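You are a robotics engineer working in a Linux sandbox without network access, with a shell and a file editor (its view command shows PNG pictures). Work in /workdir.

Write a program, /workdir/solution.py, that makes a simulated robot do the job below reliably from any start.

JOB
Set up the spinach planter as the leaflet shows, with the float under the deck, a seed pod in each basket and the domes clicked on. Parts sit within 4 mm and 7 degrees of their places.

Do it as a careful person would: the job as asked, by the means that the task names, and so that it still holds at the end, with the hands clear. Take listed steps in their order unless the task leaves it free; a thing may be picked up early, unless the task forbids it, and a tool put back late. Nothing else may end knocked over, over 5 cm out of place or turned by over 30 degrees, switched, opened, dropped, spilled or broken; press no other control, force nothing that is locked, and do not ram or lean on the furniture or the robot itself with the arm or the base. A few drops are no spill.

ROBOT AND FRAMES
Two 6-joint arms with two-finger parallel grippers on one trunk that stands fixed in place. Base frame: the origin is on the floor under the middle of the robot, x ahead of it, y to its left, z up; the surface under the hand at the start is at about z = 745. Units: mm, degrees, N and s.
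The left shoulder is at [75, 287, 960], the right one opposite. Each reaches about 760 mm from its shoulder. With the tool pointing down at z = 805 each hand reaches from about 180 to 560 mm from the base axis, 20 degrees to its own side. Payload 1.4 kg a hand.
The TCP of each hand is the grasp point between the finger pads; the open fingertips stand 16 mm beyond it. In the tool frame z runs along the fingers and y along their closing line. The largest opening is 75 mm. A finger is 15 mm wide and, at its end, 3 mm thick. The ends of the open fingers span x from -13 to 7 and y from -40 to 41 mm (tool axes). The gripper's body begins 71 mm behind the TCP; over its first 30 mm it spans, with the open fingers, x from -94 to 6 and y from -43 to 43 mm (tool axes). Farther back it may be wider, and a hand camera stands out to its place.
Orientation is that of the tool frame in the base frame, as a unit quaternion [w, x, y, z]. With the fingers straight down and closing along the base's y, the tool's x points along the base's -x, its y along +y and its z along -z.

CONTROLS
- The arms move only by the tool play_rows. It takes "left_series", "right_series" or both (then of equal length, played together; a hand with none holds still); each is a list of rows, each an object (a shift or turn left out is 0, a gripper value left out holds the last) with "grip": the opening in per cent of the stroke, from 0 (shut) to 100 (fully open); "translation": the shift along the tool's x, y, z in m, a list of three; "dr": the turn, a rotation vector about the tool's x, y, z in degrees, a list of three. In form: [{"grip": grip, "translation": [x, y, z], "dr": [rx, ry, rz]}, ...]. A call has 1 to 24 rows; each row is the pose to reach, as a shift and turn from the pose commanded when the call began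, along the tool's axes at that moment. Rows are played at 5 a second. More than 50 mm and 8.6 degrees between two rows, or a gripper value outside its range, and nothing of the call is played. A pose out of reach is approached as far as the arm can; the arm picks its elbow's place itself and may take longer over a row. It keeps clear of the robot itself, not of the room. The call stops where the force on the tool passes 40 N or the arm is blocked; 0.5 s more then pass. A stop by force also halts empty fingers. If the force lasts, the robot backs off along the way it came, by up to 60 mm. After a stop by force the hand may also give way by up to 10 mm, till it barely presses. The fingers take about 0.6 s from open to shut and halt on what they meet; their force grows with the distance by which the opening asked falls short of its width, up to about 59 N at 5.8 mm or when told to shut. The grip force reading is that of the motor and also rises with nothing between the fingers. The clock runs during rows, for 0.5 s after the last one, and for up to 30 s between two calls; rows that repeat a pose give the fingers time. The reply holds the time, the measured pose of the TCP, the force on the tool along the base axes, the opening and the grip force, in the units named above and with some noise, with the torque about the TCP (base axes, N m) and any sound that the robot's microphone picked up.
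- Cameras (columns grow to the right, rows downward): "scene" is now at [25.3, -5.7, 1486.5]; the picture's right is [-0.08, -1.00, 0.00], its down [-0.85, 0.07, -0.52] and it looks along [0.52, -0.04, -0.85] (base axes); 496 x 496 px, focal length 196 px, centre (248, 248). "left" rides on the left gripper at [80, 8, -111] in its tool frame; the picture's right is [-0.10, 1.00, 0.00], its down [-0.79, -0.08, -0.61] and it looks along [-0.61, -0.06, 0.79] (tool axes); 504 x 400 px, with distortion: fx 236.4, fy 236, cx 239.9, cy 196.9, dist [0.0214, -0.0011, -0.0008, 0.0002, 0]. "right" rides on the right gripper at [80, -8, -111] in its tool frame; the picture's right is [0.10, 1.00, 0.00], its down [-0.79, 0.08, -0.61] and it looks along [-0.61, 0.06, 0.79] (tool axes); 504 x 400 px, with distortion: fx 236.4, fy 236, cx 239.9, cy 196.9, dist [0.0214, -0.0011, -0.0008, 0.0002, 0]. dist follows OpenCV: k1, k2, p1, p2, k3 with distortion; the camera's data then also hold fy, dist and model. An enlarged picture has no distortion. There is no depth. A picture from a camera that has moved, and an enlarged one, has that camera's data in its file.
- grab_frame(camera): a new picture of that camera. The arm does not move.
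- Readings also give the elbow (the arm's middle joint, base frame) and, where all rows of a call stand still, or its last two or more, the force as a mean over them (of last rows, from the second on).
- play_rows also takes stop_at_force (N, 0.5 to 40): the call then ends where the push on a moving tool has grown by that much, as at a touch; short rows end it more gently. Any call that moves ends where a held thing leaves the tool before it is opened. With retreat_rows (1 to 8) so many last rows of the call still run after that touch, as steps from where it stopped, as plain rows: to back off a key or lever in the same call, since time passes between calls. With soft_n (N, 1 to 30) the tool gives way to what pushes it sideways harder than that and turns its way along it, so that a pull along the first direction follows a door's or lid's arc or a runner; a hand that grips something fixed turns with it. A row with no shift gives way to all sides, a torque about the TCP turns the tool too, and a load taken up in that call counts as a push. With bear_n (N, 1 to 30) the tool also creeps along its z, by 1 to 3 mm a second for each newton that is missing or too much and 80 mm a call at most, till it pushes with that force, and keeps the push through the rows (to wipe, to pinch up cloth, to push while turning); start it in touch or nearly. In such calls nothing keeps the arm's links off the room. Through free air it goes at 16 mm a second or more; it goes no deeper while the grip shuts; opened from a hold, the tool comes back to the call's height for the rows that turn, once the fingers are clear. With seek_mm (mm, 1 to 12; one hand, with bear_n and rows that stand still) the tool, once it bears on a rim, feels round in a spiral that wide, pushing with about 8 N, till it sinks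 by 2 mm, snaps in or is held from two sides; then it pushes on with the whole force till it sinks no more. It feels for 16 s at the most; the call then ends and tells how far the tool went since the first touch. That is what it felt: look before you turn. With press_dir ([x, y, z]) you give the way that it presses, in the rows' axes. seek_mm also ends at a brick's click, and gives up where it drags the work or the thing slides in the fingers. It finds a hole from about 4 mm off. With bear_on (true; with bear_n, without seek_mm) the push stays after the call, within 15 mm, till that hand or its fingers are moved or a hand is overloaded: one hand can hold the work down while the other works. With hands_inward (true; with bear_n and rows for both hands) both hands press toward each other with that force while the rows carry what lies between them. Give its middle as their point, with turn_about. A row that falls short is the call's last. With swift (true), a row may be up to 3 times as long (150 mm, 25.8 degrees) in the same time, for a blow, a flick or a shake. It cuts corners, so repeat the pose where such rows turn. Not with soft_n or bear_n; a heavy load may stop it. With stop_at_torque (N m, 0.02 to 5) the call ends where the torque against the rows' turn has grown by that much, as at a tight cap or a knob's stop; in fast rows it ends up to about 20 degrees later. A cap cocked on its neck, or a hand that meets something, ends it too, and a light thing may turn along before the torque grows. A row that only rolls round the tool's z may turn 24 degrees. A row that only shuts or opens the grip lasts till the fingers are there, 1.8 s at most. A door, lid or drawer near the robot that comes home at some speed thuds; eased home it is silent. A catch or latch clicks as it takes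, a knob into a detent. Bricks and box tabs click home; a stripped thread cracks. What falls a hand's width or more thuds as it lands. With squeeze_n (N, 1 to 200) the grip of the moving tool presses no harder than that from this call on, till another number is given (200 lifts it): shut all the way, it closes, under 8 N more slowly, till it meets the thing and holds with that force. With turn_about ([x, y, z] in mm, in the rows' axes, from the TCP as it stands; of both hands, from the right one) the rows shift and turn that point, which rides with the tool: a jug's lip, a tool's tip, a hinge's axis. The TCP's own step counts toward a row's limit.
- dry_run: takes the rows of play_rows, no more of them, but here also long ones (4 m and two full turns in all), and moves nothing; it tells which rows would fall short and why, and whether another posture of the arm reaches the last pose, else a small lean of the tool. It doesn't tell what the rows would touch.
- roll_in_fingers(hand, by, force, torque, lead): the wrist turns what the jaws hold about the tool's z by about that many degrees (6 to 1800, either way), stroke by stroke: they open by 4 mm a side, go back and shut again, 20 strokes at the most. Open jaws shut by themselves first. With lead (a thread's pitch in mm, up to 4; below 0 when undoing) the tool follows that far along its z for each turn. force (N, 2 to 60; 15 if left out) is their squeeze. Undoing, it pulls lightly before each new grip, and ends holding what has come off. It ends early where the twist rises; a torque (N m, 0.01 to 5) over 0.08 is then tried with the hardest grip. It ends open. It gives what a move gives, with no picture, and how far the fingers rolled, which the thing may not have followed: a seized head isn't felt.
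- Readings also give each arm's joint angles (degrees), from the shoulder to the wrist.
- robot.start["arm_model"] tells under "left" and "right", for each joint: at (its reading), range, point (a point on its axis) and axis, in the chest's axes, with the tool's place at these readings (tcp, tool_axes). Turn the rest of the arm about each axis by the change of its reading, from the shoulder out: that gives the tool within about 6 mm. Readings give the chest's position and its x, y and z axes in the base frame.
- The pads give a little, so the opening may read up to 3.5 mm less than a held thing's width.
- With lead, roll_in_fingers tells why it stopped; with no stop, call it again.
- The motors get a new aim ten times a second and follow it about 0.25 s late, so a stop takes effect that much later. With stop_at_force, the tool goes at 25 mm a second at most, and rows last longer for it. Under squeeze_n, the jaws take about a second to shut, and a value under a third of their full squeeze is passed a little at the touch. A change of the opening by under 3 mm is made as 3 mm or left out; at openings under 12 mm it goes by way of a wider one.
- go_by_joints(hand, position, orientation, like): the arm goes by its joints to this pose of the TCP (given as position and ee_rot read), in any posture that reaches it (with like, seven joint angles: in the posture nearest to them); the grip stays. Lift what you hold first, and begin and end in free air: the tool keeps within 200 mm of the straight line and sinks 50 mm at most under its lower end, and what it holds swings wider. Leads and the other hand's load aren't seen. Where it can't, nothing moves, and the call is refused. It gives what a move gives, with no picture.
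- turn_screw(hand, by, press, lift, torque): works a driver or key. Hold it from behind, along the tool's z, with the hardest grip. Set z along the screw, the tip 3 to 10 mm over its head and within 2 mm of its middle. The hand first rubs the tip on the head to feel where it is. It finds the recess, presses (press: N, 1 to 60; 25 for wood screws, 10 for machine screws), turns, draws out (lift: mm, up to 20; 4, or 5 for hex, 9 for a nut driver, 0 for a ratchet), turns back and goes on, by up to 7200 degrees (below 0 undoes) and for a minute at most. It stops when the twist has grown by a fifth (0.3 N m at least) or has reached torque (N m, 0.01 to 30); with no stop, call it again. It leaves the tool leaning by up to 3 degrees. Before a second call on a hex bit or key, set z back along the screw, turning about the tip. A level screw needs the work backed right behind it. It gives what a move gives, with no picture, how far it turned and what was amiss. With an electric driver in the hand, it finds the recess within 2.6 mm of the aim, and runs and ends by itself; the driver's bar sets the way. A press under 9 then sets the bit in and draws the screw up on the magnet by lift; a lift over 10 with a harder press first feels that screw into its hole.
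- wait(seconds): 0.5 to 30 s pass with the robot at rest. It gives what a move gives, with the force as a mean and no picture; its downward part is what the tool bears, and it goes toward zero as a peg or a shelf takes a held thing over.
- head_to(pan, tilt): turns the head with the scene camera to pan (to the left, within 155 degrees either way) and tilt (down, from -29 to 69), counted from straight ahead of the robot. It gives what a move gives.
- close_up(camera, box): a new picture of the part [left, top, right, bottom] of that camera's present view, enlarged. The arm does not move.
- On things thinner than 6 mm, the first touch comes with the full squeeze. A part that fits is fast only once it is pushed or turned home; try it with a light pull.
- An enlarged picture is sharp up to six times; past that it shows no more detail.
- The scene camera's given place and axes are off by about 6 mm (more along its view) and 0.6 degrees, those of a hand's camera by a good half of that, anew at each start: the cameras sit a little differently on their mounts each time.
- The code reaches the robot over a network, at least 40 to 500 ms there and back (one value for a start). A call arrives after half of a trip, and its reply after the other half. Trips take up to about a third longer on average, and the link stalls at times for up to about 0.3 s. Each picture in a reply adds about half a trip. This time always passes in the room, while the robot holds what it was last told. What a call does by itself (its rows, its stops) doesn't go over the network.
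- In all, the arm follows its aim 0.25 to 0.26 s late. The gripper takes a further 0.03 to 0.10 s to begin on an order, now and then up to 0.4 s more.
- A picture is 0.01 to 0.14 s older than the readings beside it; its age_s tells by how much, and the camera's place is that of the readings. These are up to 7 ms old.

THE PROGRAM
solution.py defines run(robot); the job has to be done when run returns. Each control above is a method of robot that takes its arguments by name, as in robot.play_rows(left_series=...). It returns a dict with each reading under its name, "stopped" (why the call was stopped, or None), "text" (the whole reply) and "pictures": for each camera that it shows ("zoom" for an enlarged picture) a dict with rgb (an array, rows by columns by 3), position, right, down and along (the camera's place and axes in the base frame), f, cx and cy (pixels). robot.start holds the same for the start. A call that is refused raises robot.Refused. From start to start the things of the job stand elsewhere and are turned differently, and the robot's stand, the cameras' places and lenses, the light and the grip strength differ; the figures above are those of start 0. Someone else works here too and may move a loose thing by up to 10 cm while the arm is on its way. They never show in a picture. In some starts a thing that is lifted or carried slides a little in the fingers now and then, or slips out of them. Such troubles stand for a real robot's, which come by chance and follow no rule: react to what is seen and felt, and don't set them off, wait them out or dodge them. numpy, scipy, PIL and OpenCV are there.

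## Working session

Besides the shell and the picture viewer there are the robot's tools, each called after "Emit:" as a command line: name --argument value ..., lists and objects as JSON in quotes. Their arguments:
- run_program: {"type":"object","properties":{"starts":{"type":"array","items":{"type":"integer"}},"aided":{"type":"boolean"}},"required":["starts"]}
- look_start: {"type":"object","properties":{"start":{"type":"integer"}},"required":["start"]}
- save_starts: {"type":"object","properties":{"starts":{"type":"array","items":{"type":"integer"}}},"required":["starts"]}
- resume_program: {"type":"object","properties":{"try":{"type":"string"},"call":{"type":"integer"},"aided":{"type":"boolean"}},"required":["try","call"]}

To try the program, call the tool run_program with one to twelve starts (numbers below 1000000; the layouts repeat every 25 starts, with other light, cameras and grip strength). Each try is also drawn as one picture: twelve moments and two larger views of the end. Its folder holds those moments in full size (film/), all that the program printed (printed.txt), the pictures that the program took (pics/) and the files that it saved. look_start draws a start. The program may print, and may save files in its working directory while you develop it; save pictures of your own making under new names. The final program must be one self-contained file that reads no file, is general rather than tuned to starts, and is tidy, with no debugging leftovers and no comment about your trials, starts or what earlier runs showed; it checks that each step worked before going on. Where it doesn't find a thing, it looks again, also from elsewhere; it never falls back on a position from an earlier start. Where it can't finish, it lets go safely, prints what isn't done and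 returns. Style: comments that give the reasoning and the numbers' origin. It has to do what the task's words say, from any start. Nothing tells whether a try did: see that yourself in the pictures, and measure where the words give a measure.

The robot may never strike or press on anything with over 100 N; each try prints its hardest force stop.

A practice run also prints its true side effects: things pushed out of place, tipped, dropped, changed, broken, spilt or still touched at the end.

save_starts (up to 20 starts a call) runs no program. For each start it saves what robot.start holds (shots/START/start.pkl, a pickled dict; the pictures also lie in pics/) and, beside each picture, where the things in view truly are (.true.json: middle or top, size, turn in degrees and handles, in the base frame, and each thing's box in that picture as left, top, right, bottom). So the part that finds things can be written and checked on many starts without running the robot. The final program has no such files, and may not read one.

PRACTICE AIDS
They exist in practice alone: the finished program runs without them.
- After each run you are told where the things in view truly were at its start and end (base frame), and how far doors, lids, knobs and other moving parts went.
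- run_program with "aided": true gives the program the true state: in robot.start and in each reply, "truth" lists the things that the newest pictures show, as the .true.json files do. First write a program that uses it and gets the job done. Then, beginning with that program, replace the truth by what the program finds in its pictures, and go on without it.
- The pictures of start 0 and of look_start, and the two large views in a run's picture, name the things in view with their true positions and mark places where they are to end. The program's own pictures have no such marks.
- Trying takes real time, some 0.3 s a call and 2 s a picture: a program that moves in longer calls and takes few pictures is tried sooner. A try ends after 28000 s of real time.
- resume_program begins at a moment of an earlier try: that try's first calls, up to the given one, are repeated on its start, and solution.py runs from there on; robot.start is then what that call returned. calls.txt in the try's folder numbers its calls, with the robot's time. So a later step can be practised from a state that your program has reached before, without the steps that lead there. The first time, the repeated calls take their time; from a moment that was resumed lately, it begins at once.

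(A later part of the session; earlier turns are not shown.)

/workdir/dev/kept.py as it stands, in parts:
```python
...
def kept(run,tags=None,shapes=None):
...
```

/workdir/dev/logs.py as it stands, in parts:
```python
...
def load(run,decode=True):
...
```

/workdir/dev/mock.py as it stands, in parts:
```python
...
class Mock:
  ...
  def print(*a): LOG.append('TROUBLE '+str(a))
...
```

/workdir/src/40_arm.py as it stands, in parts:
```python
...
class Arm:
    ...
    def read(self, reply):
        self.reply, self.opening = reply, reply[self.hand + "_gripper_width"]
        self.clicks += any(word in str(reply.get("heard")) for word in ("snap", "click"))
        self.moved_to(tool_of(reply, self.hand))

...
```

```bash
cd /workdir && cat src/20_vision.py; cat dev/harness.py; cat dev/ev.sh dev/seg.sh
```

```text
# ---------------------------------------------------------------------------
# Pictures, and the fitting of a known shape to the edges in them
# ---------------------------------------------------------------------------
class View:
    """One picture with its lens and the pose of its camera."""

    def __init__(self, picture):
        self.rgb = picture["rgb"]
        self.smooth = cv2.GaussianBlur(self.rgb.astype(np.float32), (0, 0), 0.6)
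        self.size = vec(self.rgb.shape[1], self.rgb.shape[0])
        self.f = vec(picture["f"], picture.get("fy", picture["f"]))
        self.centre = vec(picture["cx"], picture["cy"]) - 0.5  # to OpenCV's pixel centres
        self.dist = np.asarray(picture.get("dist", np.zeros(5)), float)
        u, _, vt = np.linalg.svd(np.column_stack([picture["right"], picture["down"], picture["along"]]))
        self.given = pose(picture["position"], u @ vt)
        self.pose = self.given.copy()
        self.blockers = []  # solids that hide what lies behind them
        self.fingers = []   # solids against which no edge is trusted, before or behind

    @property
    def eye(self):
        return self.pose[:3, 3]

    def coarse(self, point, grain):
        """The same view, shrunk if need be so that a pixel is at least `grain` mm at a point."""
        shrink = int(4 * grain * self.scale(point)) / 4
        if shrink <= 1:
            return self
        view = copy(self)
        view.size = np.round(self.size / shrink)
        view.f, view.centre = self.f * view.size / self.size, (self.centre + 0.5) * view.size / self.size - 0.5
        view.smooth = cv2.GaussianBlur(cv2.resize(self.smooth, view.size.astype(int), interpolation=cv2.INTER_AREA), (0, 0), 0.6)
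        return view

    def lens(self, points):
        """Pixels of points given in the camera's own frame."""
        p = points[..., :2] / np.maximum(points[..., 2:], 1.0)
        if self.dist.any():
            k1, k2, p1, p2, _ = self.dist
            x, y = np.clip(p[..., 0], -2, 2), np.clip(p[..., 1], -2, 2)
            r2 = x * x + y * y
            s = 1 + k1 * r2 + k2 * r2 * r2
            p = np.stack([x * s + 2 * p1 * x * y + p2 * (r2 + 2 * x * x),
                          y * s + p1 * (r2 + 2 * y * y) + 2 * p2 * x * y], -1)
        return p * self.f + self.centre

    def project(self, points):
        return self.lens(apply(inv(self.pose), points))

    def ray(self, pixel):
        p = (np.asarray(pixel, float) - self.centre) / self.f
        p = p / (1 + self.dist[0] * (p * p).sum(-1, keepdims=True))
        d = np.concatenate([p, np.ones_like(p[..., :1])], -1) @ self.pose[:3, :3].T
        return d / np.linalg.norm(d, axis=-1, keepdims=True)

    def on_plane(self, pixel, z):
        d = self.ray(pixel)
        return self.eye + d * ((z - self.eye[2]) / d[..., 2:])

    def within(self, pixels, margin=3):
        return ((pixels > margin) & (pixels < self.size - 1 - margin)).all(-1)

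    def scale(self, point):
        """Pixels per mm at a point."""
        return self.f[0] / max((point - self.eye) @ self.pose[:3, 2], 20.0)

    def silhouette(self, solids, size=None, corner=0):
        """The pixels that some solids cover, in the whole picture or in a window of it."""
        mask = np.zeros((self.size if size is None else size)[::-1].astype(int), np.uint8)
        for solid in solids:
            local = apply(inv(self.pose), solid.points)
            if local[:, 2].max() > 20:
                pixels = np.clip(self.lens(local) - corner, -4000, 4000)
                cv2.fillConvexPoly(mask, cv2.convexHull(np.round(8 * pixels).astype(np.int32)), 1, shift=3)
        return mask

    def colours(self, pixels):
        flat = pixels.reshape(len(pixels), -1, 2).astype(np.float32)
        out = cv2.remap(self.smooth, flat, None, cv2.INTER_LINEAR, borderMode=cv2.BORDER_REPLICATE)
        return out.reshape(pixels.shape[:-1] + (3,))


class Solid:
    """The convex hull of some points: used for hiding and for keeping clear."""

    def __init__(self, points, planes=None):
        self.points = np.asarray(points, float)
        self.planes = np.unique(ConvexHull(self.points).equations.round(4), axis=0) if planes is None else planes

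    def at(self, T):
        normals = self.planes[:, :3] @ T[:3, :3].T
        return Solid(apply(T, self.points), np.column_stack([normals, self.planes[:, 3] - normals @ T[:3, 3]]))

    def hides(self, eye, points):
        start = self.planes[:, :3] @ eye + self.planes[:, 3]
        rate = (points - eye) @ self.planes[:, :3].T
        t = -start / np.where(abs(rate) < 1e-9, 1e-9, rate)
        enters = np.where(rate < 0, t, 0.0).max(-1)
        leaves = np.where(rate >= 0, t, 1.0).min(-1)
        return (enters < leaves) & (enters < 1 - 1.5 / np.linalg.norm(points - eye, axis=-1))


def box(xs, ys, zs):
    return Solid(list(product(xs, ys, zs)))


class Room:
    """Solids that are to be kept clear of. What moves among them is described by balls (x, y, z, radius)."""

    def __init__(self, solids):
        self.planes = np.float32(np.vstack([solid.planes for solid in solids]))
        self.firsts = np.cumsum([0] + [len(solid.planes) for solid in solids[:-1]])

    def gaps(self, balls):
        """For each solid, its distance from the nearest ball."""
        heights = self.planes[:, :3] @ np.float32(balls[:, :3].T) + self.planes[:, 3:]
        return (np.maximum.reduceat(heights, self.firsts) - balls[:, 3]).min(1)


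# A tone is a mix of log colours, so that the strength of the light drops out of a step in it.
# It is higher on the part's side of an edge than on the other side.
WHITE = vec(-0.5, 0.0, 1.5)   # white plastic has the blue that wood, deck and shadow lack
GREEN = vec(-2.0, 3.0, -1.0)
RED = vec(1.5, -1.5, 0.0)
DARK = vec(-1.0, -0.3, 0.3)
PALE = vec(-2.5, 1.5, 1.0)    # a clear dome or steel, against the orange of the wood
RIM = vec(-1.5, 2.0, 0.5)     # the cut edge of a dome, which catches the light
ANY = vec(0, 0, 0)            # an edge whose brighter side is not known


def logs(rgb):
    return np.log(rgb + 12.0)


def strength(tones, inner, outer):
    """How well steps from one colour to another suit their edges' tones."""
    step, tones = logs(inner) - logs(outer), tones[:, None]
    return np.where(tones.any(-1), (step * tones).sum(-1), np.abs(step).mean(-1))


def edges(points, tangents, outward, tone, weight=1.0):
    """Edge samples as rows of: point, tangent, direction away from the part, tone, weight."""
    columns = [np.broadcast_to(c, (len(points), 3)) for c in (points, tangents, outward, tone)]
    return np.column_stack(columns + [np.full(len(points), weight)])


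def line(a, b, outward, tone, step=6.0, weight=1.0):
    a, b = vec(*a), vec(*b)
    n = max(int(norm(b - a) / step), 2)
    return edges(a + (b - a) * ((np.arange(n) + 0.5) / n)[:, None], unit(b - a), outward, tone, weight)


def circle(centre, radius, tone, side=1.0, n=24, weight=1.0):
    """A level circle; side is 1 where the part lies inside it and -1 for a hole."""
    a = np.arange(n) * 2 * np.pi / n
    out = np.column_stack([np.cos(a), np.sin(a), 0 * a])
    return edges(vec(*centre) + radius * out, np.cross(Z, out), side * out, tone, weight)


def rectangle(half_x, half_y, z, tone, side=1.0, trim=2.0):
    """Four level lines; the short ones are sampled more densely so that they count enough."""
    rows = []
    for s in (-1, 1):
        rows.append(line((s * half_x, trim - half_y, z), (s * half_x, half_y - trim, z), s * side * X, tone, 8))
        rows.append(line((trim - half_x, s * half_y, z), (half_x - trim, s * half_y, z), s * side * Y, tone, 4))
    return np.vstack(rows)


class Trace:
    """The edges of a shape at pose T that a view can show."""

    def __init__(self, view, shape, T):
        rows = shape.outline(apply(inv(T), view.eye))
        world = apply(T, rows[:, :3])
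        local = apply(inv(view.pose), world)
        keep = view.within(view.lens(local)) & (local[:, 2] > 20)
        for solid in view.blockers:
            keep &= ~solid.hides(view.eye, world)
        for solid in view.fingers:
            keep &= ~solid.hides(view.eye, 3 * world - 2 * view.eye)
        rows, local = rows[keep], local[keep]
        R = view.pose[:3, :3].T @ T[:3, :3]
        self.view, self.points, self.tones, self.weights = view, rows[:, :3], rows[:, 9:12], rows[:, 12]
        self.pixels = view.lens(local)
        along = view.lens(local + 0.5 * rows[:, 3:6] @ R.T) - self.pixels
        along /= np.maximum(np.linalg.norm(along, axis=1, keepdims=True), 1e-9)
        across = np.column_stack([-along[:, 1], along[:, 0]])
        out = view.lens(local + 0.5 * rows[:, 6:9] @ R.T) - self.pixels
        self.along, self.normals = along, across * np.sign((across * out).sum(1, keepdims=True) + 1e-12)

    def score(self, shifts, width=1.5):
        """The edges' mean contrast (-1 to 1) when the trace is moved by each of these pixel shifts."""
        at = self.pixels[:, None] + shifts
        off = width * self.normals[:, None]
        s = np.tanh(strength(self.tones, self.view.colours(at - off), self.view.colours(at + off)) / 0.4)
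        return (self.weights @ (s * self.view.within(at, 1))) / max(self.weights.sum(), 1e-9)

    def search(self, reach):
        """For each edge sample, the offset to the best step along its normal and whether there is one."""
        s = np.arange(-reach - 2.5, reach + 2.6, 0.5)
        at = self.pixels[:, None] + s[:, None] * self.normals[:, None]
        rgb = sum(self.view.colours(at + k * self.along[:, None]) for k in (-1.0, 0.0, 1.0)) / 3
        inner, outer, s = rgb[:, :-5], rgb[:, 5:], (s[:-5] + s[5:]) / 2
        steps = strength(self.tones, inner, outer)
        peak = np.zeros_like(steps, bool)
        peak[:, 2:-2] = (steps[:, 2:-2] >= steps[:, 1:-3]) & (steps[:, 2:-2] > steps[:, 3:-1])
        merit = peak * np.sqrt(np.maximum(steps, 0)) * np.exp(-0.5 * (s / (reach + 1)) ** 2)
        best = np.clip(merit.argmax(1), 2, len(s) - 3)
        i = np.arange(len(best))
        # The log tone picks the step; the plain colours place it, as blur mixes them evenly.
        change = ((inner - outer) * (inner - outer)[i, best][:, None]).sum(-1)
        near = best[:, None] + np.arange(-1, 2)
        top = near[i, change[i[:, None], near].argmax(1)]
        a, b, c = change[i, top - 1], change[i, top], change[i, top + 1]
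        offset = s[top] + 0.5 * np.clip(0.5 * (c - a) / np.maximum(2 * b - a - c, 1e-6), -1, 1)
        return offset, (merit[i, best] > 0) & (steps[i, best] > 0.07)


def spread(mm, degrees):
    """The information matrix of a pose known to these standard deviations (numbers or triples)."""
    return np.diag(1 / np.r_[np.broadcast_to(mm, 3), np.broadcast_to(degrees, 3)].astype(float) ** 2)


def spread_about(pivot, T, mm, degrees):
    """The same for pose T, where the deviations are those of the frame `pivot` along its own axes."""
    A = np.kron(np.eye(2), pivot[:3, :3].T)
    A[:3, 3:] = pivot[:3, :3].T @ np.radians(np.cross(np.eye(3), pivot[:3, 3] - T[:3, 3])).T
    return A.T @ spread(mm, degrees) @ A


class Fit:
    """The pose of a shape that best explains the edges in a view, near an expected pose.

    prior is the information matrix of `expected`. After the fit, `seen` is the information that
    the picture alone gave, `support` the share of the edges in view that were found, `weakest`
    that share for the worst direction (a long part that was moved lengthwise keeps its long
    edges), and `surprise` the squared distance from what was expected, in standard deviations.
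    """

    def __init__(self, view, shape, expected, prior, start=None, reaches=(6, 4, 2.5, 2)):
        self.pose = T = expected if start is None else start
        view = view.coarse(T[:3, 3], shape.grain)
        self.expected, self.prior, self.seen = expected, prior, np.zeros((6, 6))
        self.count = self.support = self.weakest = self.surprise = 0
        # A seventh unknown widens the whole outline, as glare or an error of 0.1 mm in a size would.
        held = np.pad(prior, (0, 1))
        held[6, 6] = 1 / (0.3 ** 2 + (0.1 * view.scale(T[:3, 3])) ** 2)
        for reach in reaches:
            trace = Trace(view, shape, T)
            if len(trace.points) < 6:
                return
            offset, found = trace.search(reach)
            arm = trace.points @ T[:3, :3].T
            J = ((view.project(T[:3, 3] + arm + 0.05 * np.eye(3)[:, None]) - trace.pixels) * trace.normals).sum(-1).T / 0.05
            J = np.column_stack([J, np.radians(np.cross(arm, J)), np.ones(len(J))])
            # Neighbouring samples err alike, so they count as 40 independent ones at most.
            weight = found * trace.weights * min(1.0, 40 / max(found @ trace.weights, 1)) / (0.3 + 0.1 * reach) ** 2
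            step, pull = np.zeros(7), np.r_[gap(T, expected), 0]
            for width in (reach, reach / 2, reach / 3, reach / 3):
                w = weight / (1 + ((offset - J @ step) / width) ** 2) ** 2
                H = J.T @ (J * w[:, None])
                step = np.linalg.solve(H + held, J.T @ (w * offset) + held @ pull)
            T = nudged(T, step[:6])
        good = found & (abs(offset - J @ step) < 1.0)
        self.pose, self.count, self.support = T, int(good.sum()), float(trace.weights @ good / trace.weights.sum())
        self.seen = H[:6, :6] - np.outer(H[6, :6], H[6, :6]) / (H + held)[6, 6]
        self.surprise = float((step - pull) @ held @ (step - pull))
        some, every = (J.T @ (J * w[:, None]) + held for w in (good * trace.weights, trace.weights))
        self.weakest = min(float(eigh(some, every, eigvals_only=True)[0]), self.support)

    def with_doubt(self, before, error):
        """The pose and its covariance, if the expected pose has the covariance `before` and what the
        picture tells has a further error of this covariance."""
        share = np.linalg.inv(np.eye(6) + self.seen @ error)
        doubt = np.linalg.inv(np.linalg.inv(before) + share @ self.seen)
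        return nudged(self.expected, doubt @ share @ (self.prior + self.seen) @ gap(self.expected, self.pose)), doubt


def depth_doubt(view, point, share=0.008):
    """The covariance of a pose's distance from the eye: that is judged from size, to about 0.8 per cent."""
    ray = np.r_[share * (point - view.eye), 0, 0, 0]
    return np.outer(ray, ray)


def slide(view, shape, T, radius, step=1.5):
    """T moved across the view to where its outline has the most contrast, and that contrast."""
    trace = Trace(view, shape, T)
    if len(trace.points) < 6:
        return T, 0.0
    k = np.arange(-int(radius / step), int(radius / step) + 1) * step
    shifts = np.array([(u, v) for u in k for v in k if np.hypot(u, v) <= radius])
    score = trace.score(shifts, max(1.5, step))
    best = (score - 0.05 * ((shifts / radius) ** 2).sum(1)).argmax()
    middle = trace.pixels.mean(0)
    R = swing(view.ray(middle), view.ray(middle + shifts[best]))
    return pose(view.eye + R @ (T[:3, 3] - view.eye), R @ T[:3, :3]), float(score[best])


def scan(view, shape, T, shifts):
    """The contrast of a shape's outline when it is moved from T by each of these 3-D shifts."""
    rows = shape.outline(apply(inv(T), view.eye))
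    inner, outer = (view.project(apply(T, rows[:, :3] + side * rows[:, 6:9])[:, None] + shifts) for side in (-2.5, 2.5))
    steps = strength(rows[:, 9:12], view.colours(inner), view.colours(outer))
    return (np.tanh(steps / 0.2) * view.within(outer)).mean(0)

# ---- development only: log every call for replay ----
import pickle as _pk, traceback as _tb, time as _time
np.set_printoptions(precision=1, suppress=True, linewidth=220, legacy='1.25')
_NAMES = {'net basket': 'basket', 'spinach seed pod': 'pod', 'grow dome': 'dome', 'water float': 'float', 'lamp post': 'post',
          'planter deck': 'deck', 'grow light bar': 'light bar', 'planter tank': 'tank'}
_D = {}
_SH = {s.name: s for s in (DECK, BAR, BASKET, POD, DOME, FLOAT, POST)}
def _pack(r):
    r = dict(r)
    r['pictures'] = {c: dict(p, rgb=cv2.imencode('.png', p['rgb'], [cv2.IMWRITE_PNG_COMPRESSION, 1])[1]) for c, p in r.get('pictures', {}).items()}
    return r
class _Logged:
    def __init__(s, robot):
        s._r = robot; s.start = robot.start; s.Refused = robot.Refused
        if _STATE: s.start = dict(robot.start, pictures={h: robot.grab_frame(camera=h)['pictures'][h] for h in HANDS})
        s._f = open('log.pkl', 'wb'); _pk.dump(('start', {}, _pack(robot.start)), s._f); s.n = 0; s.truth = robot.start.get('truth'); s.last = None
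    def __getattr__(s, name):
        f = getattr(s._r, name)
        def call(**k):
            s.n += 1
            try: r = f(**k)
            except s.Refused as e:
                _pk.dump((name, k, {'refused': str(e)}), s._f); s._f.flush(); note('REFUSED', name, e); raise
            _pk.dump((name, k, _pack(r)), s._f); s._f.flush()
            s.truth = r.get('truth', s.truth)
            if r.get('heard') or r.get('stopped'): note('HEARD', r.get('heard'), r.get('stopped'))
            for a in _D['job'].arms.values() if s.truth and 'M' in _D else ():
                if a.held and name == 'play_rows':
                    q = inverse(a.hand, tool_of(r, a.hand)); T = a.model(q); t, c = _nearest(a.held.shape, T @ a.held.pose)
                    if t:
                        now = np.r_[apply(inv(T) @ _D['M'], t['centre'])]
                        if s.last is not None and s.last[0] is a and s.last[2] == s.n - 1 and 4.5 < norm(now - s.last[1]) and norm(now) < 80 + 100 * (a.held.shape is POST): note('SLIDE', a.held.shape.name, now - s.last[1], t['centre'], t['tilt'])
                        s.last = a, now, s.n
                elif a.held and s.last: s.last = s.last[0], s.last[1], s.n
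            return r
        return call
def note(*a):
    _D['out'].write('[%d] %s\n' % (_D['R'].n, ' '.join(str(x) for x in a).replace('array', ''))); _D['out'].flush()
def keep(tag, view, shape, T, arm=None):
    sc = _D.get('scene')
    _pk.dump(dict(n=_D['R'].n, tag=tag, pose=view.pose, shape=shape.name, T=T, tool=arm and arm.tool, opening=arm and arm.opening, M=_D.get('M'),
                  blockers=[(s.points, s.planes) for s in view.blockers], fingers=[(s.points, s.planes) for s in view.fingers], tank=sc and sc.tank, board=sc and hasattr(sc, 'board') and sc.board.pose,
                  held=arm and arm.held and arm.held.pose, doubt=arm and arm.held_doubt, fitted=sc and [(t.shape.name, t.pose) for t in sc.fitted]), _D['keep']); _D['keep'].flush()
def _truths(name):
    return [t for t in _D['R'].truth or [] if _NAMES.get(t['name'], t['name']) == name or name in t['name']]
def dev_frame(sc):
    _D['scene'] = sc
    d = _truths('deck')
    if d: _D['true_tank'] = pose(vec(d[0]['centre'][0] - 100, d[0]['centre'][1], 757)); _D['M'] = sc.tank @ inv(_D['true_tank'])
def _nearest(shape, T):
    c = apply(T, (0, 0, {TANK: 35}.get(shape) or shape.height / 2))
    ts = _truths(shape.name)
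    if not ts or 'M' not in _D: return None, c
    return min(ts, key=lambda t: norm(apply(_D['M'], t['centre']) - c)), c
def off_truth(shape, T):
    t, c = _nearest(shape, T)
    head = '%s@%s t%.0f' % (shape.name, c.round(), angle(T[:3, 2], Z))
    return head if t is None else head + ' ERR %s t%s' % (c - apply(_D['M'], t['centre']), t.get('tilt'))
def in_tank(shape, T):
    t, c = _nearest(shape, T)
    return None if t is None else (apply(inv(_D['scene'].tank) @ _D['M'], t['centre']), t.get('tilt'), t.get('yaw'))
def dev_trace(e):
    if not isinstance(e, Trouble): note('PRINT', _tb.format_exc()[-400:])
_STATE = _STATES = None
_ONLY = None
def dev_skip(job, seat):
    k = _D['i'] = _D.get('i', -1) + 1
    if _STATE and k < _D['k']: return True
    if _ONLY and not _ONLY(job, k, seat): return True
    sc = job.scene; th = lambda t: (t.shape.name, t.pose)
    st = dict(k=k, n0=_D.get('n0', 0), n=_D['R'].n + _D.get('n0', 0), tank=sc.tank, tank_then=sc.tank_then, loose=[th(t) for t in sc.loose], fitted=[th(t) for t in sc.fitted], holder=sc.holder.pose, board=sc.board.pose,
              clutter=[s.points for s in sc.clutter], M=_D.get('M'), true_tank=_D.get('true_tank'), correction=sc.head.correction, wanted=[s.name for s in sc.wanted],
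              last_seen={s.name: T for s, T in sc.last_seen.items()},
              arms={h: {n: getattr(a, n) for n in ('errors', 'covariance', 'aim', 'load', 'base_angle', 'mount', 'q')} for h, a in job.arms.items()})
    _pk.dump(st, open('state%02d.pkl' % k, 'wb'))
    note('=====', k, seat.shape.name, 'cpu', round(_time.process_time()))
def dev_start(job):
    _D['job'] = job
    if not _STATE: return False
    import base64
    st = _pk.loads(base64.b64decode(_STATE)); S = _SH
    sc = job.scene = Scene.__new__(Scene)
    _D.update(scene=sc, k=st['k'], n0=st['n'], true_tank=st['true_tank'])
    if st['M'] is not None: _D['M'] = st['M']
    sc.tank = st['tank']; sc.tank_then = st.get('tank_then', st['tank']); sc.loose = [Thing(S[n], T) for n, T in st['loose']]; sc.fitted = [Thing(S[n], T) for n, T in st['fitted']]
    sc.holder = Thing(HOLDER, st['holder']); sc.clutter = [Solid(p) for p in st['clutter']]
    sc.wanted = [S[n] for n in st['wanted']]; sc.last_seen = {S[n]: T for n, T in st['last_seen'].items()}
    sc.board = Board.__new__(Board); sc.board.pose = st['board']
    sc.board.solids = [box((0, 2000), (-2000, 2000), (0, BENCH_Z)), box(*zip(-BOARD_HALF, BOARD_HALF), (-20, 0)).at(sc.board.pose)]
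    sc.head = Head.__new__(Head); sc.head.robot = job.robot; sc.head.correction = st['correction']
    sc.head.whole = View(job.robot.grab_frame(camera='scene')['pictures']['scene']); sc.head.whole.pose = st['correction'] @ sc.head.whole.given
    for h, a in job.arms.items(): a.__dict__.update(st['arms'][h])
    return True
_run = run
def run(robot):
    import builtins
    global _STATE
    if _STATES: _STATE = _STATES[min(_STATES, key=lambda c: abs(c - robot.start['clock']))]
    _D.update(out=open('out.txt', 'w'), keep=open('keep.pkl', 'wb'), R=_Logged(robot)); lines = []
    def _print(*a):
        lines.append(' '.join(str(x) for x in a)); note('PRINT', lines[-1])
    globals()['print'] = _print
    try: _run(_D['R'])
    except Exception: _print(_tb.format_exc()[-500:])
    builtins.print('\n'.join(lines)[-600:])
#!/bin/bash
# ev.sh RUN [pattern] [width]: events of a run, repeats folded
f=/workdir/runs/$1/out.txt
grep -E "${2:-PRINT|HEARD|MOVED|TAKEN|=====}" $f | grep -E '^\[' | sed -e 's/; trying again//' -e 's/ cpu [0-9]*//' -e 's/===== /#/' -e 's/  */ /g' -e 's/\[ /[/g' -e 's/PRINT //' -e 's/HEARD //' -e 's/the \([a-z ]*\) ended \(.*\) mm above and \(.*\) mm beside its place/\1 +\2\/\3/' -e 's/no place for the hands to pass the/nopass/' -e 's/ in the fingers//' -e 's/TAKEN as slid .*ERR/slid/' -e 's/snap None/snap/' -e 's/Not done.*//' | cut -c1-${3:-90} | awk '{k=$0; sub(/^\[[0-9]+\] /,"",k); if(k!=p) printf "%s | ", $0; p=k} END{print ""}' | sed -e 's/\(\[[0-9]*\] #[0-9]* [a-z]* | \)\+\(\[[0-9]*\] #\)/\2/g'
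#!/bin/bash
# seg.sh RUN FROM TO [exclude] [width]
f=/workdir/runs/$1/out.txt
awk -F'[][]' -v a=$2 -v b=$3 '$2>=a && $2<=b' $f | grep -v -E "settle|fingers|hole|trace|route${4:+|$4}" | sed -e 's/  */ /g' -e 's/\[ /[/g' -e 's/-0\. /0 /g' -e 's/\. / /g' -e 's/\.\]/]/g' -e 's/ slid .*\] \([a-z ]*@\)/ \1/' | cut -c1-${5:-150}
```

```bash
cd /workdir && cat src/55_stock.py; cat dev/kept.py
```

```text
def shift_of_ends(A, B):
    """How far the ends of the planter would move from one pose to another."""
    return float(np.linalg.norm(apply(A, BAR.ends) - apply(B, BAR.ends), axis=1).max())


class Scene:
    """What stands where: the tank with what is fitted in it, and the parts that wait."""

    def __init__(self, robot):
        self.head = head = Head(robot)
        self.wanted = [FLOAT, DECK] + 4 * [BASKET, POD, DOME] + 2 * [POST] + [BAR]
        self.fitted = []  # the parts in the planter, with poses in the tank's frame
        self.loose = []   # the parts that wait
        fit = find_long_part(head.look(corners((250, -380, BOARD_Z), (650, 330, 830))), TANK, TANK_HEIGHT, [BOARD_Z], range(-12, 13, 3))
        if fit.support < 0.6:
            fit = find_long_part(head.look(None), TANK, TANK_HEIGHT, [BOARD_Z], range(-45, 46, 3))
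        view = head.look(apply(fit.pose, corners((-50, -185, 0), (240, 185, 70))))
        fit = Fit(view, TANK, fit.pose, spread((20, 20, 8), (0.6, 0.6, 4)))
        if fit.support < 0.6:
            raise Trouble("the tank is not in sight")
        self.tank = level(fit.pose, BOARD_Z)
        head.anchor(fit.pose, self.tank)
        view.pose = head.correction @ view.given
        self.last_seen = {}
        for shape, foot in ((DECK, BOARD_Z + 10), (BAR, BOARD_Z)):  # the deck comes on two 10 mm blocks
            view.blockers = self.assembly()
            self.last_seen[shape] = level(find_long_part(view, shape, shape.height, [foot], range(-9, 10, 3)).pose, foot)
        dev_frame(self)  # dev
        views = self.wide_views()
        self.board, self.clutter = Board(views, self.tank @ pose(90 * X)), []  # the tank comes at the board's front
        self.tank_then = self.tank  # where it stood when the board was last found
        spots = [self.board.pose @ pose((x, y, 0)) for x in (-100, 100) for y in range(-400, 401, 100)]
        self.holder = Thing(HOLDER, level(find_holder(views[2], spots, HOLDER.holes).pose, BOARD_Z))
        self.list_long_parts(view, views[2])
        for wide in views:
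            self.clutter += Search(wide, self.board, self.solids() + self.clutter).clutter()
        self.list_round_parts(views)

    def assembly(self, tank=TANK.solids):
        return [solid.at(self.tank) for solid in sum((thing.solids for thing in self.fitted), tank)]

    def solids(self, without=(), tank=TANK.solids):
        return sum((thing.solids for thing in self.loose + [self.holder] if thing not in without), self.assembly(tank))

    def room(self, without=(), more=()):
        return Room(self.board.solids + TRUNK + self.clutter + self.solids(without, TANK.walls) + list(more))

    def planter(self):
        """The tank and its deck as one shape, which the other parts in it hide here and there."""
        members = [(TANK, np.eye(4))] + [(thing.shape, thing.pose) for thing in self.fitted if thing.shape is DECK]
        return Group(members, [solid for thing in self.fitted if thing.shape is not DECK for solid in thing.solids])

    def wide_views(self):
        return [self.head.look(corners((180, low, BENCH_Z), (720, low + 560, 800))) for low in (180, -280, -740)]

    def tank_view(self, more=np.zeros((0, 3))):
        tall = any(thing.shape is POST for thing in self.fitted) or DOME not in self.wanted
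        return self.head.look(np.vstack([apply(self.tank, corners((-50, -185, 0), (50, 185, 250 if tall else 120))), more]))

    # -- the long parts ------------------------------------------------------
    def trace_up(self, view, shape, height, T, feet):
        """The pose of a long part that stood at T: there still, or wherever it has got to; None if not in sight.

        feet lists the levels on which it may stand; with more than one, it may also lie askew.
        """
        fit = Fit(view, shape, T, spread((3, 3, 0.2), (0.05, 0.05, 1)))
        note("trace", height, round(fit.support, 2), round(fit.weakest, 2), fit.count, gap(T, fit.pose))  # dev
        if fit.weakest > 0.35:
            return fit.pose
        wide = self.head.look(np.vstack([at[:3, 3] + corners((-170, -300, 0), (170, 300, 60)) for at in (T, self.tank)]))
        wide.blockers = view.blockers
        T = find_long_part(wide, shape, height, feet, heading(T[:3, 0]) + np.arange(-36, 37, 3)).pose
        close = self.head.look(apply(T, corners((-50, -190, 0), (50, 190, height))), 8)
        close.blockers, ray = view.blockers, unit(T[:3, 3] - close.eye)
        # One picture tells little about distance: so each level is tried, on the same line of sight.
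        starts = [level(shifted(T, ray * (z - T[2, 3]) / ray[2]), z) for z in feet]
        fits = [Fit(close, shape, start, spread((5, 5, 0.2), (0.05, 0.05, 2)), reaches=(8, 6, 4, 2.5, 2)) for start in starts]
        fit, free = max(fits, key=lambda f: f.weakest), Fit(close, shape, T, spread(8, (3, 8, 3)), reaches=(8, 6, 4, 2.5, 2))
        fit = free if len(feet) > 1 and free.weakest > fit.weakest + 0.1 else fit
        keep("moved", close, TANK if isinstance(shape, Group) else shape, fit.pose)  # dev
        note("MOVED", height, [round(f.weakest, 2) for f in fits + [free]], round(fit.support, 2), fit.pose[:3, 3], rotvec(fit.pose))  # dev
        return fit.pose if fit.support > 0.6 else None

    def find_tank(self, view):
        """Bring the tank's pose up to date, as it is loose; returns how far it has moved."""
        T = self.trace_up(view, self.planter(), TANK_HEIGHT, self.tank, [BOARD_Z])
        if T is None:
            raise Trouble("the tank is not in sight")
        moved = shift_of_ends(self.tank, T)
        # A view that an arm partly hides is good to about half a millimetre only.
        if moved > 1 or not view.blockers:
            self.tank = level(T, BOARD_Z)
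        return moved

    def find_board(self, views):
        """If the tank has moved, the board may have gone with it, and all that stands on it."""
        if shift_of_ends(self.tank_then, self.tank) > 5:
            old, along = self.board.pose, self.tank @ inv(self.tank_then)
            self.board = max((Board(views, guess) for guess in (old, along @ old)), key=lambda board: board.plainness)
            self.tank_then, along = self.tank, self.board.pose @ inv(old)
            note("BOARD", gap(old, self.board.pose), round(self.board.plainness, 2))  # dev
            if shift_of_ends(old, self.board.pose) > 4:
                self.holder = Thing(HOLDER, along @ self.holder.pose)
                self.last_seen = {shape: along @ T for shape, T in self.last_seen.items()}

    def list_long_parts(self, view, side_view):
        self.loose = []
        for shape in (DECK, BAR):
            if shape in self.wanted:
                view.blockers = [solid for thing in self.loose for solid in thing.solids]
                feet = [BENCH_Z, BOARD_Z] + [BOARD_Z + 10, BOARD_Z + TANK_HEIGHT] * (shape is DECK)
                T = self.trace_up(view, shape, shape.height, self.last_seen[shape], feet)
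                if T is not None:
                    self.last_seen[shape] = T
                    self.loose.append(Thing(shape, T))
        posts = self.posts_in(side_view, self.holder.pose)
        if len(posts) < self.wanted.count(POST):  # perhaps the holder has been moved
            view = self.head.look(apply(self.holder.pose, corners((-130, -170, 0), (130, 170, 200))))
            spots = [self.holder.pose @ pose((0, y, 0), turn(Z * yaw)) for y in (-100, 0, 100) for yaw in (-12, 0, 12)]
            fits = [find_holder(view, spots, holes) for holes in [HOLDER.holes] + [[hole] for hole in HOLDER.holes]]
            T = level(max(fits, key=lambda f: f.count * f.support).pose, BOARD_Z)
            note("HOLDER", gap(self.holder.pose, T), [(f.count, round(f.support, 2)) for f in fits])  # dev
            if len(self.posts_in(view, T)) > len(posts):
                self.holder, posts = Thing(HOLDER, T), self.posts_in(view, T)
        self.loose += posts

    def posts_in(self, view, holder):
        """The posts mirror the wood, so few of their edges show. But an empty hole is nearly black:
        1.3 darker than the block in log units, where a post's foot is 0.4 darker."""
        view.blockers, posts = self.solids(without=[self.holder]) + placed(HOLDER, holder), []
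        for T in holder @ HOLDER.holes:
            hole, block = (np.median(logs(view.colours(view.project(apply(T, circle(40 * Z, r, ANY)[:, :3]))))[:, 0])
                           for r in (3, 14))
            fit = Fit(view, POST, T, spread((1, 1, 0.2), 1), reaches=(4, 3, 2))
            note("hole", round(fit.support, 2), round(hole - block, 2))  # dev
            if fit.support > 0.4 and hole - block > -0.75:
                posts.append(Thing(POST, T))
        return posts

    # -- the round parts -----------------------------------------------------
    def sought(self):
        """The kinds of round part that may lie about."""
        missing = self.wanted.count(POST) > sum(thing.shape is POST for thing in self.loose)
        return [shape for shape in (FLOAT, BASKET, POD, DOME) if shape in self.wanted] + [POST] * missing

    def search(self, view, sought=None):
        """The round parts that a view shows on the wood, each with its quality."""
        tall = [thing for thing in self.loose if thing.shape in (DECK, BAR, POST) and thing is not sought]
        view.blockers = self.solids(without=[thing for thing in self.loose if thing not in tall])
        found = Search(view, self.board, view.blockers + self.clutter).all(self.sought() + ([sought.shape] if sought else []))
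        return [(Thing(shape, T), quality) for shape, T, quality in found]

    def list_round_parts(self, views):
        for thing, quality in sorted(sum((self.search(view) for view in views), []), key=lambda f: -f[1]):
            if quality > 0.63 and all(norm(thing.middle - other.middle) > 22 for other in self.loose):
                self.loose.append(thing)
                note("survey", round(quality, 2), off_truth(thing.shape, thing.pose))  # dev

    def merge(self, thing):
        """Take in a part as a hand camera saw it, in place of what was listed there."""
        self.loose = [other for other in self.loose if norm(thing.middle - other.middle) > 22] + [thing]

    # -- checking ------------------------------------------------------------
    def mouth(self, view, seat):
        """The log colour of a basket's mouth against the green of the deck before it, and how much
        brighter than that its middle is."""
        def colours(xs, ys, z):
            return logs(view.colours(view.project(apply(self.tank, vec(*seat.pose[:2, 3], z) + list(product(xs, ys, [0]))))))

        top, deck = POD_Z + POD.height, np.median(colours((-26, -23, -20), (-28, -24, 24, 28), LEDGE_Z + DECK_THICKNESS)[:, 1])
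        ring = np.median(colours((-7, -4, 4, 7), (-7, -4, 4, 7), top), 0)
        return ring - deck, colours(range(-4, 5), range(-4, 5), top)[:, 1].max() - ring[1]

    def refit(self, view, thing):
        """The fit of a part that sits level in the planter, near its pose in the tank's frame."""
        others = [solid for other in self.fitted if other is not thing for solid in other.solids]
        view.blockers = [solid.at(self.tank) for solid in TANK.walls + others]
        tilt = 0.05 if thing.shape in (DECK, BAR) else 1
        return Fit(view, thing.shape, self.tank @ thing.pose, spread((2, 2, 0.3), (tilt, tilt, 1)), reaches=(5, 3, 2, 2))

    def seated(self, view, seat):
        """The part as it sits in its seat, in the tank's frame; None if the picture does not show it there."""
        shape, T = seat.shape, self.tank @ seat.pose
        if shape in (POD, DOME):
            # Their edges are faint here, but colours tell. The mouth's red is -1.4 if it is empty and -0.4
            # with a pod, whose seed is 0.7 brighter; its blue is -0.75 then, and 0.1 under a dome.
            (red, _, blue), seed = self.mouth(view, seat)
            note("seated", shape.name, np.round([red, blue, seed], 2).tolist(), "TRUE", in_tank(shape, T))  # dev
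            there = blue > -0.35 if shape is DOME else red > -0.85 and blue < -0.35 and seed > 0.35
            return Thing(shape, seat.pose) if there else None
        fit = self.refit(view, Thing(shape, seat.pose))
        # What has caught on a rim stands 8 mm or more too high there, and so appears 4 mm farther off.
        aside = np.linalg.norm((apply(fit.pose, shape.ends) - apply(T, shape.ends))[:, :2], axis=1).max()
        keep("seated", view, shape, fit.pose)  # dev
        note("seated", shape.name, round(fit.support, 2), round(fit.weakest, 2), fit.count, round(fit.surprise, 1), gap(T, fit.pose), round(aside, 1), "TRUE", in_tank(shape, fit.pose))  # dev
        there = fit.support > 0.7 and fit.weakest > 0.3 and aside < (2.5 if shape is DECK else 3.8)
        return Thing(shape, inv(self.tank) @ fit.pose) if there else None

    def check(self, seat=None):
        """Look at the planter, the arms being out of sight; returns the part that sits in the seat, if one does."""
        view = self.tank_view()
        self.find_tank(view)
        # Baskets have 2 mm of play in the deck, and a dome has to meet its basket where that is now.
        for i, thing in enumerate(self.fitted):
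            if seat and seat.shape is DOME and thing.shape is BASKET and abs(thing.pose[1, 3] - seat.pose[1, 3]) < 20:
                fit = self.refit(view, thing)
                note("basket", round(fit.support, 2), gap(self.tank @ thing.pose, fit.pose), in_tank(BASKET, fit.pose))  # dev
                if fit.support > 0.75:
                    self.fitted[i] = Thing(BASKET, level(inv(self.tank) @ fit.pose, BASKET_Z))
        return seat and self.seated(view, seat)

    def accept(self, thing):
        self.fitted.append(thing)
        self.wanted.remove(thing.shape)

    def survey(self):
        """List the parts that wait, the arms being out of sight."""
        views = self.wide_views()
        self.find_board(views)
        self.list_long_parts(views[1], views[2])
        self.list_round_parts(views)
exec(open('/workdir/dev/base.py').read())
SHAPES={s.name:s for s in (TANK,DECK,BAR,HOLDER,BASKET,POD,DOME,FLOAT,POST)}
NAMES={'net basket':'basket','spinach seed pod':'pod','grow dome':'dome','water float':'float','lamp post':'post','planter deck':'deck','grow light bar':'light bar'}
def kept(run,tags=None,shapes=None):
    L=load(run,False); K=[]
    with open(find(run).replace('log.pkl','keep.pkl'),'rb') as f:
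        while True:
            try: k=pickle.load(f)
            except Exception: break
            if (tags and k['tag'] not in tags) or (shapes and k['shape'] not in shapes): continue
            n=k['n']
            while not L[n][2].get('pictures'): n-=1
            p=dict(list(L[n][2]['pictures'].values())[0]); p['rgb']=cv2.imdecode(p['rgb'],1)
            v=k['v']=View(p); v.pose=k['pose']; v.blockers=[Solid(*b) for b in k['blockers']]; k['shape']=SHAPES[k['shape']]; k['truth']=L[n][2].get('truth'); k['run']=run
            if k['tool'] is not None: v.fingers=[s.at(k['tool']) for s in hand_solids(k['opening'])]
            K.append(k)
    return K
def true_centre(k,T=None):
    sh=k['shape']; T=k['T'] if T is None else T
    c=apply(T,(0,0,{TANK:35,DECK:8,BAR:19}.get(sh) or sh.height/2)); ts=[t for t in k['truth'] or [] if NAMES.get(t['name'])==sh.name]
    if not ts: return c*np.nan,np.nan
    t=min(ts,key=lambda t:norm(apply(k['M'],t['centre'])-c)); return c-apply(k['M'],t['centre']),t['tilt']
def tile(k,T=None,size=300,mm=110,mark=True):
    v=k['v']; T=k['T'] if T is None else T; c=apply(T,k['shape'].middle); s=size/(mm*v.scale(c))
    im=draw(v,[(k['shape'],T)] if mark else [],s); at=(v.project(c)+.5)*s
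    im=cv2.getRectSubPix(im,(size,size),tuple(float(round(x)) for x in np.clip(at,0,v.size*s))); cv2.putText(im,'%s %d'%(k['tag'],k['n']),(2,12),0,0.45,(255,255,0)); return im
```

```bash
cd /workdir && dev/ev.sh 022_start2 | cut -c1-1500; grep -n "===== 1[0-4]" runs/022_start2/out.txt
```

```text
[91] #1 deck | [117] slid [-5.8 0.9 10.7] t0 | [117] deck +15/8 | [120] slid [0.4 2.2 1.6] t4 | [139] slid [-4. 1.4 8.7] t0 | [139] deck +10/6 | [142] slid [0.1 0.9 1.8] t3 | [158] slid [-3.7 0.3 7.7] t1 | [174] slid [-2.6 0.8 7.1] t3 | [177] slid [-3. 0.8 5.8] t5 | [177] deck +19/8 | [180] slid [0. 1.1 1.2] t3 | [338] #6 pod | [353] slid [-0.4 0.4 2.2] t1 | [462] #10 dome | [493] dome +5/2 | [526] dome +7/1 | [544] dome +5/2 | [598] snap | [602] #11 dome | [642] snap | [646] #12 dome | [678] dome +5/0 | [710] dome +8/0 | [727] dome +6/2 | [791] snap | [795] #13 dome | [838] dome +5/1 | [883] dome +7/4 | [935] snap | [1006] #16 light bar | [1040] The planter is set up. | 
604:[462] ===== 10 dome cpu 96
756:[602] ===== 11 dome cpu 102
804:[646] ===== 12 dome cpu 105
992:[795] ===== 13 dome cpu 114
1135:[939] ===== 14 post cpu 123
```

```bash
cd /workdir && dev/seg.sh 022_start2 462 602 "survey|again|edges|plan|reach|close" 170
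```

```text
[462] seated pod [-0.3799999952316284, -0.7799999713897705, 0.8399999737739563] TRUE (([0.1, 107.5, 73 ]), 0, 164.0)
[462] ===== 10 dome cpu 96
[463] basket 1.0 [0.4 0.3 0 -0.2 0.2 0 ] (([-0.9, 106.5, 65 ]), 0, 163.0)
[463] seated dome [-0.3700000047683716, -0.7699999809265137, 0.8399999737739563] TRUE (([-24.6, -245.5, 17 ]), 0, -90.0)
[473] grip [-0.5 -0.2 0.3 0.3 -0.1 0.3] width 41.6 44
[477] held 0.96 0.89 46 1.3 [-0.3 0.6 0.2 0 0 0 ] dome@[364 -27 903] t0 ERR [-2.5 0 0.5] t0
[478] place q [42 45 58 76 -1 -1] (-1.9999999999999822, 59)
[481] bearings 0.96 0.75 77 [0.4 -1.2 -1 -0.1 -0.2 -0.1] dome@[304 -30 883] t0 ERR [-0.8 -0.1 -1.1] t0
[488] lined [1.3 -1.6] 0.5
[489] lower [1.2 0.7] [-0.4, -0.3, 1.7] dome@[304 -29 871] t0 ERR [-1.2 -0.2 -0.6] t0
[491] lined [0.8 0.3] 0.5
[492] lower [2 2.9] [-1.5, -2.4, 3.4] dome@[303 -30 863] t0 ERR [-1.7 -0.7 -1.8] t0
[493] lower [1.7 4.7] [0.6, 1.1, 4.1] dome@[303 -30 863] t0 ERR [-1.3 -0.8 -1.6] t0
[496] held 0.98 0.93 44 0.5 [-0.2 0.2 0.1 -0.1 -0.1 0 ] dome@[366 -30 902] t0 ERR [-1.4 -1.9 -1.1] t0
[497] place q [42 45 58 76 -1 -1] (-1.9999999999999538, 58)
[500] bearings 0.96 0.75 77 [0 -0.3 -0.1 0 -0.1 0 ] dome@[304 -29 883] t0 ERR [-1.2 -0.8 -1 ] t1
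[501] lined [0.4 0.3] 0.5
[502] lower [1.2 0.6] [1.3, -0.1, 1.1] dome@[304 -29 871] t0 ERR [-1.8 -1.5 -1.6] t1
[506] lined [0.8 -0.9] 0.5
[507] lower [0.5 5.5] [1.2, 0.6, 5.0] dome@[305 -28 866] t0 ERR [-1 -1 -1.1] t0
[508] wiggled [2.2 3.3] dome@[302 -28 864] t0 ERR [-1.3 -1.5 -1.4] t1
[509] lower [1.8 4.6] [0.4, 0.7, 4.7] dome@[303 -28 863] t0 ERR [-0.9 -1.5 -1.7] t1
[512] held 0.96 0.9 44 0.3 [-0.1 0 0.2 -0.2 0.1 0 ] dome@[367 -30 900] t0 ERR [-1.7 -2.1 -0.7] t1
[513] place q [41 45 58 76 -1 -2] (-2.000000000000057, 58)
[516] bearings 0.79 0.31 56 [0.9 0.1 0 0.1 0.1 -0.1] dome@[307 -29 883] t0 ERR [-0.5 0.1 -1.3] t1
[517] lined [0.6 0 ] 0.5
[518] lower [1.3 1.3] [0.2, -0.9, 0.9] dome@[306 -29 872] t0 ERR [-0.8 -0.5 -0.9] t1
[523] lined [0.8 0 ] 0.5
[524] lower [0.6 5.2] [0.9, 0.7, 4.3] dome@[306 -29 866] t0 ERR [-0.5 -0.8 -1.4] t0
[525] wiggled [1.2 5.3] dome@[306 -29 866] t0 ERR [-1.1 -0.1 -1.3] t1
[526] lower [1 6.6] [-0.2, -0.4, 4.4] dome@[306 -29 865] t0 ERR [-0.7 -0.2 -1.6] t1
[529] held 1.0 1.0 41 0.3 [-0.1 0 0.1 -0.2 -0.1 0 ] dome@[367 -30 901] t0 ERR [-0.1 -1.9 -0.6] t1
[530] place q [42 44 59 75 -1 -1] (-2.0000000000000355, 58)
[533] bearings 0.97 0.86 77 [-0.7 -0.8 -0.3 -0.1 -0.1 0 ] dome@[301 -29 885] t0 ERR [-0.9 -0.8 -0.9] t1
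[537] lined [0.5 0.2] 0.5
[538] lower [1.9 1.1] [0.9, 0.7, 0.6] dome@[302 -30 872] t0 ERR [-1.3 -1.3 -1.1] t1
[542] lined [0.5 -0.4] 0.6
[543] lower [1.7 2.9] [-1.0, -1.4, 2.9] dome@[301 -29 863] t0 ERR [-2.9 -0.2 -1.8] t1
[544] lower [1.5 4.5] [-0.9, -0.7, 3.0] dome@[301 -30 863] t0 ERR [-2.2 -0.7 -1.7] t1
[552] basket 1.0 [-0.8 0 0 0 0.2 0 ] (([-1.8, 106.6, 65 ]), 0, 165.0)
[552] seated dome [-0.3799999952316284, -0.75, 0.7799999713897705] TRUE (([-24.6, -245.4, 17 ]), 0, -90.0)
[562] grip [-0.7 -0.6 0.4 0 -0.1 0.1] width 42.1 44
[566] held 0.98 0.91 41 1.5 [0.1 0.8 0.7 0.2 0.1 0 ] dome@[366 -26 901] t1 ERR [-1.6 0.1 0.6] t0
[567] place q [42 44 59 75 -1 -1] (-2.0000000000000284, 59)
[570] bearings 0.96 0.75 77 [0.8 -1.2 -1 -0.1 -0.1 -0.1] dome@[304 -28 883] t0 ERR [-1.1 -0.7 -0.7] t0
[575] lined [0.1 -1.1] 0.7
[576] lower [1.7 0.8] [1.0, -0.1, 2.0] dome@[303 -27 872] t0 ERR [-1.2 -0.7 -0.4] t1
[583] lined [0.7 -1 ] 0.6
[584] lower [0.3 5.6] [0.5, 0.8, 5.1] dome@[303 -26 866] t0 ERR [-1.4 -1.4 -1 ] t0
[585] wiggled [1.6 3 ] dome@[303 -28 863] t0 ERR [-2.6 0.2 -0.7] t1
[586] lower [1.1 4.4] [1.8, 0.7, 4.5] dome@[303 -27 863] t0 ERR [-1.4 -0.3 -0.8] t1
[591] basket 0.29 [0.5 1.3 0 -0.3 0 0 ] (([-0.8, 108.5, 65 ]), 0, 166.0)
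[591] seated dome [0.20999999344348907, 0.07000000029802322, 0.46000000834465027] TRUE (([-0.8, 108.5, 105 ]), 0, -86.0)
[594] bearings 0.9 0.67 251 [-0.4 -1.1 -0.4 0 0 0 ] None
[597] touch right [46 24 93 61 9 92] [-0.2 0.6 1.7 0.5 -0.3 0.2]
[598] HEARD snap None
[598] push 15 [0.1 -0.5 -1.6 -0.3 -0.1 0.2] [1.2, 0.4, 16.7] dome@[306 -28 861] t0 ERR [1 -1 -0.2] t0
[602] basket 0.31 [0 1.1 0 -0.2 -0.2 0 ] (([-0.8, 108.5, 65 ]), 0, 166.0)
[602] seated dome [0.20000000298023224, 0.07999999821186066, 0.46000000834465027] TRUE (([-0.8, 108.5, 104 ]), 0, -86.0)
[602] ===== 11 dome cpu 102
```

```bash
cd /workdir && cat > /tmp/t1.py <<'E'
exec(open('/workdir/dev/kept.py').read())
import sys
L=load(sys.argv[1],False)
for n in map(int,sys.argv[2:]):
    r=L[n][2]; ts=r.get('truth') or []
    d=[t for t in ts if t['name']=='grow dome']
    d=max(d,key=lambda t:t['centre'][2]) if d else None
    near=[t for t in ts if d and np.hypot(*(np.array(t['centre'])-d['centre'])[:2])<15]
    print(n,L[n][0],[(t['name'][-6:],t['centre'],t.get('tilt'),t.get('size')) for t in near])
E
python3 /tmp/t1.py 022_start2 491 492 493 507 508 509 524 526 584 585 586 587 588 589 591 602
```

```text
491 close_up [('basket', [315.0, -23.0, 822.0], 0, [44.0, 44.0, 55.0]), ('ed pod', [316.0, -22.0, 830.0], 0, [26.0, 26.0, 62.0]), ('w dome', [316.0, -22.0, 872.0], 0, [45.0, 45.0, 34.0])]
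492 play_rows [('basket', [315.0, -22.0, 822.0], 0, [44.0, 44.0, 55.0]), ('ed pod', [316.0, -22.0, 830.0], 0, [26.0, 26.0, 62.0]), ('w dome', [315.0, -23.0, 865.0], 0, [45.0, 45.0, 34.0])]
493 play_rows [('basket', [315.0, -22.0, 822.0], 0, [44.0, 44.0, 55.0]), ('ed pod', [316.0, -22.0, 830.0], 0, [26.0, 26.0, 62.0]), ('w dome', [315.0, -23.0, 865.0], 0, [45.0, 45.0, 34.0])]
507 play_rows [('basket', [314.0, -23.0, 823.0], 1, [44.0, 44.0, 55.0]), ('ed pod', [313.0, -23.0, 830.0], 1, [26.0, 26.0, 62.0]), ('w dome', [316.0, -21.0, 867.0], 0, [45.0, 45.0, 34.0])]
508 play_rows [('basket', [314.0, -21.0, 822.0], 0, [44.0, 44.0, 55.0]), ('ed pod', [313.0, -21.0, 830.0], 0, [26.0, 26.0, 62.0]), ('w dome', [314.0, -21.0, 865.0], 1, [45.0, 45.0, 34.0])]
509 play_rows [('basket', [314.0, -21.0, 822.0], 0, [44.0, 44.0, 55.0]), ('ed pod', [313.0, -21.0, 830.0], 0, [26.0, 26.0, 62.0]), ('w dome', [314.0, -21.0, 865.0], 1, [45.0, 45.0, 34.0])]
524 play_rows [('basket', [314.0, -21.0, 823.0], 1, [44.0, 44.0, 55.0]), ('ed pod', [313.0, -22.0, 830.0], 1, [26.0, 26.0, 62.0]), ('w dome', [317.0, -22.0, 867.0], 0, [45.0, 45.0, 34.0])]
526 play_rows [('basket', [314.0, -22.0, 823.0], 1, [44.0, 44.0, 55.0]), ('ed pod', [313.0, -22.0, 830.0], 1, [26.0, 26.0, 62.0]), ('w dome', [317.0, -23.0, 867.0], 1, [45.0, 45.0, 34.0])]
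584 play_rows [('basket', [314.0, -23.0, 823.0], 0, [44.0, 44.0, 55.0]), ('ed pod', [313.0, -23.0, 830.0], 0, [26.0, 26.0, 62.0]), ('w dome', [315.0, -19.0, 867.0], 0, [45.0, 45.0, 34.0])]
585 play_rows [('basket', [315.0, -22.0, 822.0], 0, [44.0, 44.0, 55.0]), ('ed pod', [316.0, -22.0, 830.0], 0, [26.0, 26.0, 62.0]), ('w dome', [316.0, -22.0, 864.0], 1, [45.0, 45.0, 34.0])]
586 play_rows [('basket', [315.0, -22.0, 822.0], 0, [44.0, 44.0, 55.0]), ('ed pod', [316.0, -21.0, 830.0], 0, [26.0, 26.0, 62.0]), ('w dome', [315.0, -21.0, 864.0], 1, [45.0, 45.0, 34.0])]
587 play_rows [('basket', [315.0, -22.0, 822.0], 0, [44.0, 44.0, 55.0]), ('ed pod', [316.0, -21.0, 830.0], 0, [26.0, 26.0, 62.0]), ('w dome', [315.0, -21.0, 864.0], 1, [45.0, 45.0, 34.0])]
588 play_rows [('basket', [315.0, -21.0, 822.0], 0, [44.0, 44.0, 55.0]), ('ed pod', [315.0, -21.0, 830.0], 0, [26.0, 26.0, 62.0]), ('w dome', [315.0, -21.0, 862.0], 0, [45.0, 45.0, 34.0])]
589 play_rows [('basket', [315.0, -21.0, 822.0], 0, [44.0, 44.0, 55.0]), ('ed pod', [315.0, -21.0, 830.0], 0, [26.0, 26.0, 62.0]), ('w dome', [315.0, -21.0, 862.0], 0, [45.0, 45.0, 34.0])]
591 close_up [('basket', [315.0, -21.0, 822.0], 0, [44.0, 44.0, 55.0]), ('ed pod', [315.0, -21.0, 830.0], 0, [26.0, 26.0, 62.0]), ('w dome', [315.0, -21.0, 862.0], 0, [45.0, 45.0, 34.0])]
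602 close_up [('basket', [315.0, -21.0, 822.0], 0, [44.0, 44.0, 55.0]), ('ed pod', [315.0, -21.0, 830.0], 0, [26.0, 26.0, 62.0]), ('w dome', [315.0, -21.0, 861.0], 0, [45.0, 45.0, 34.0])]
```

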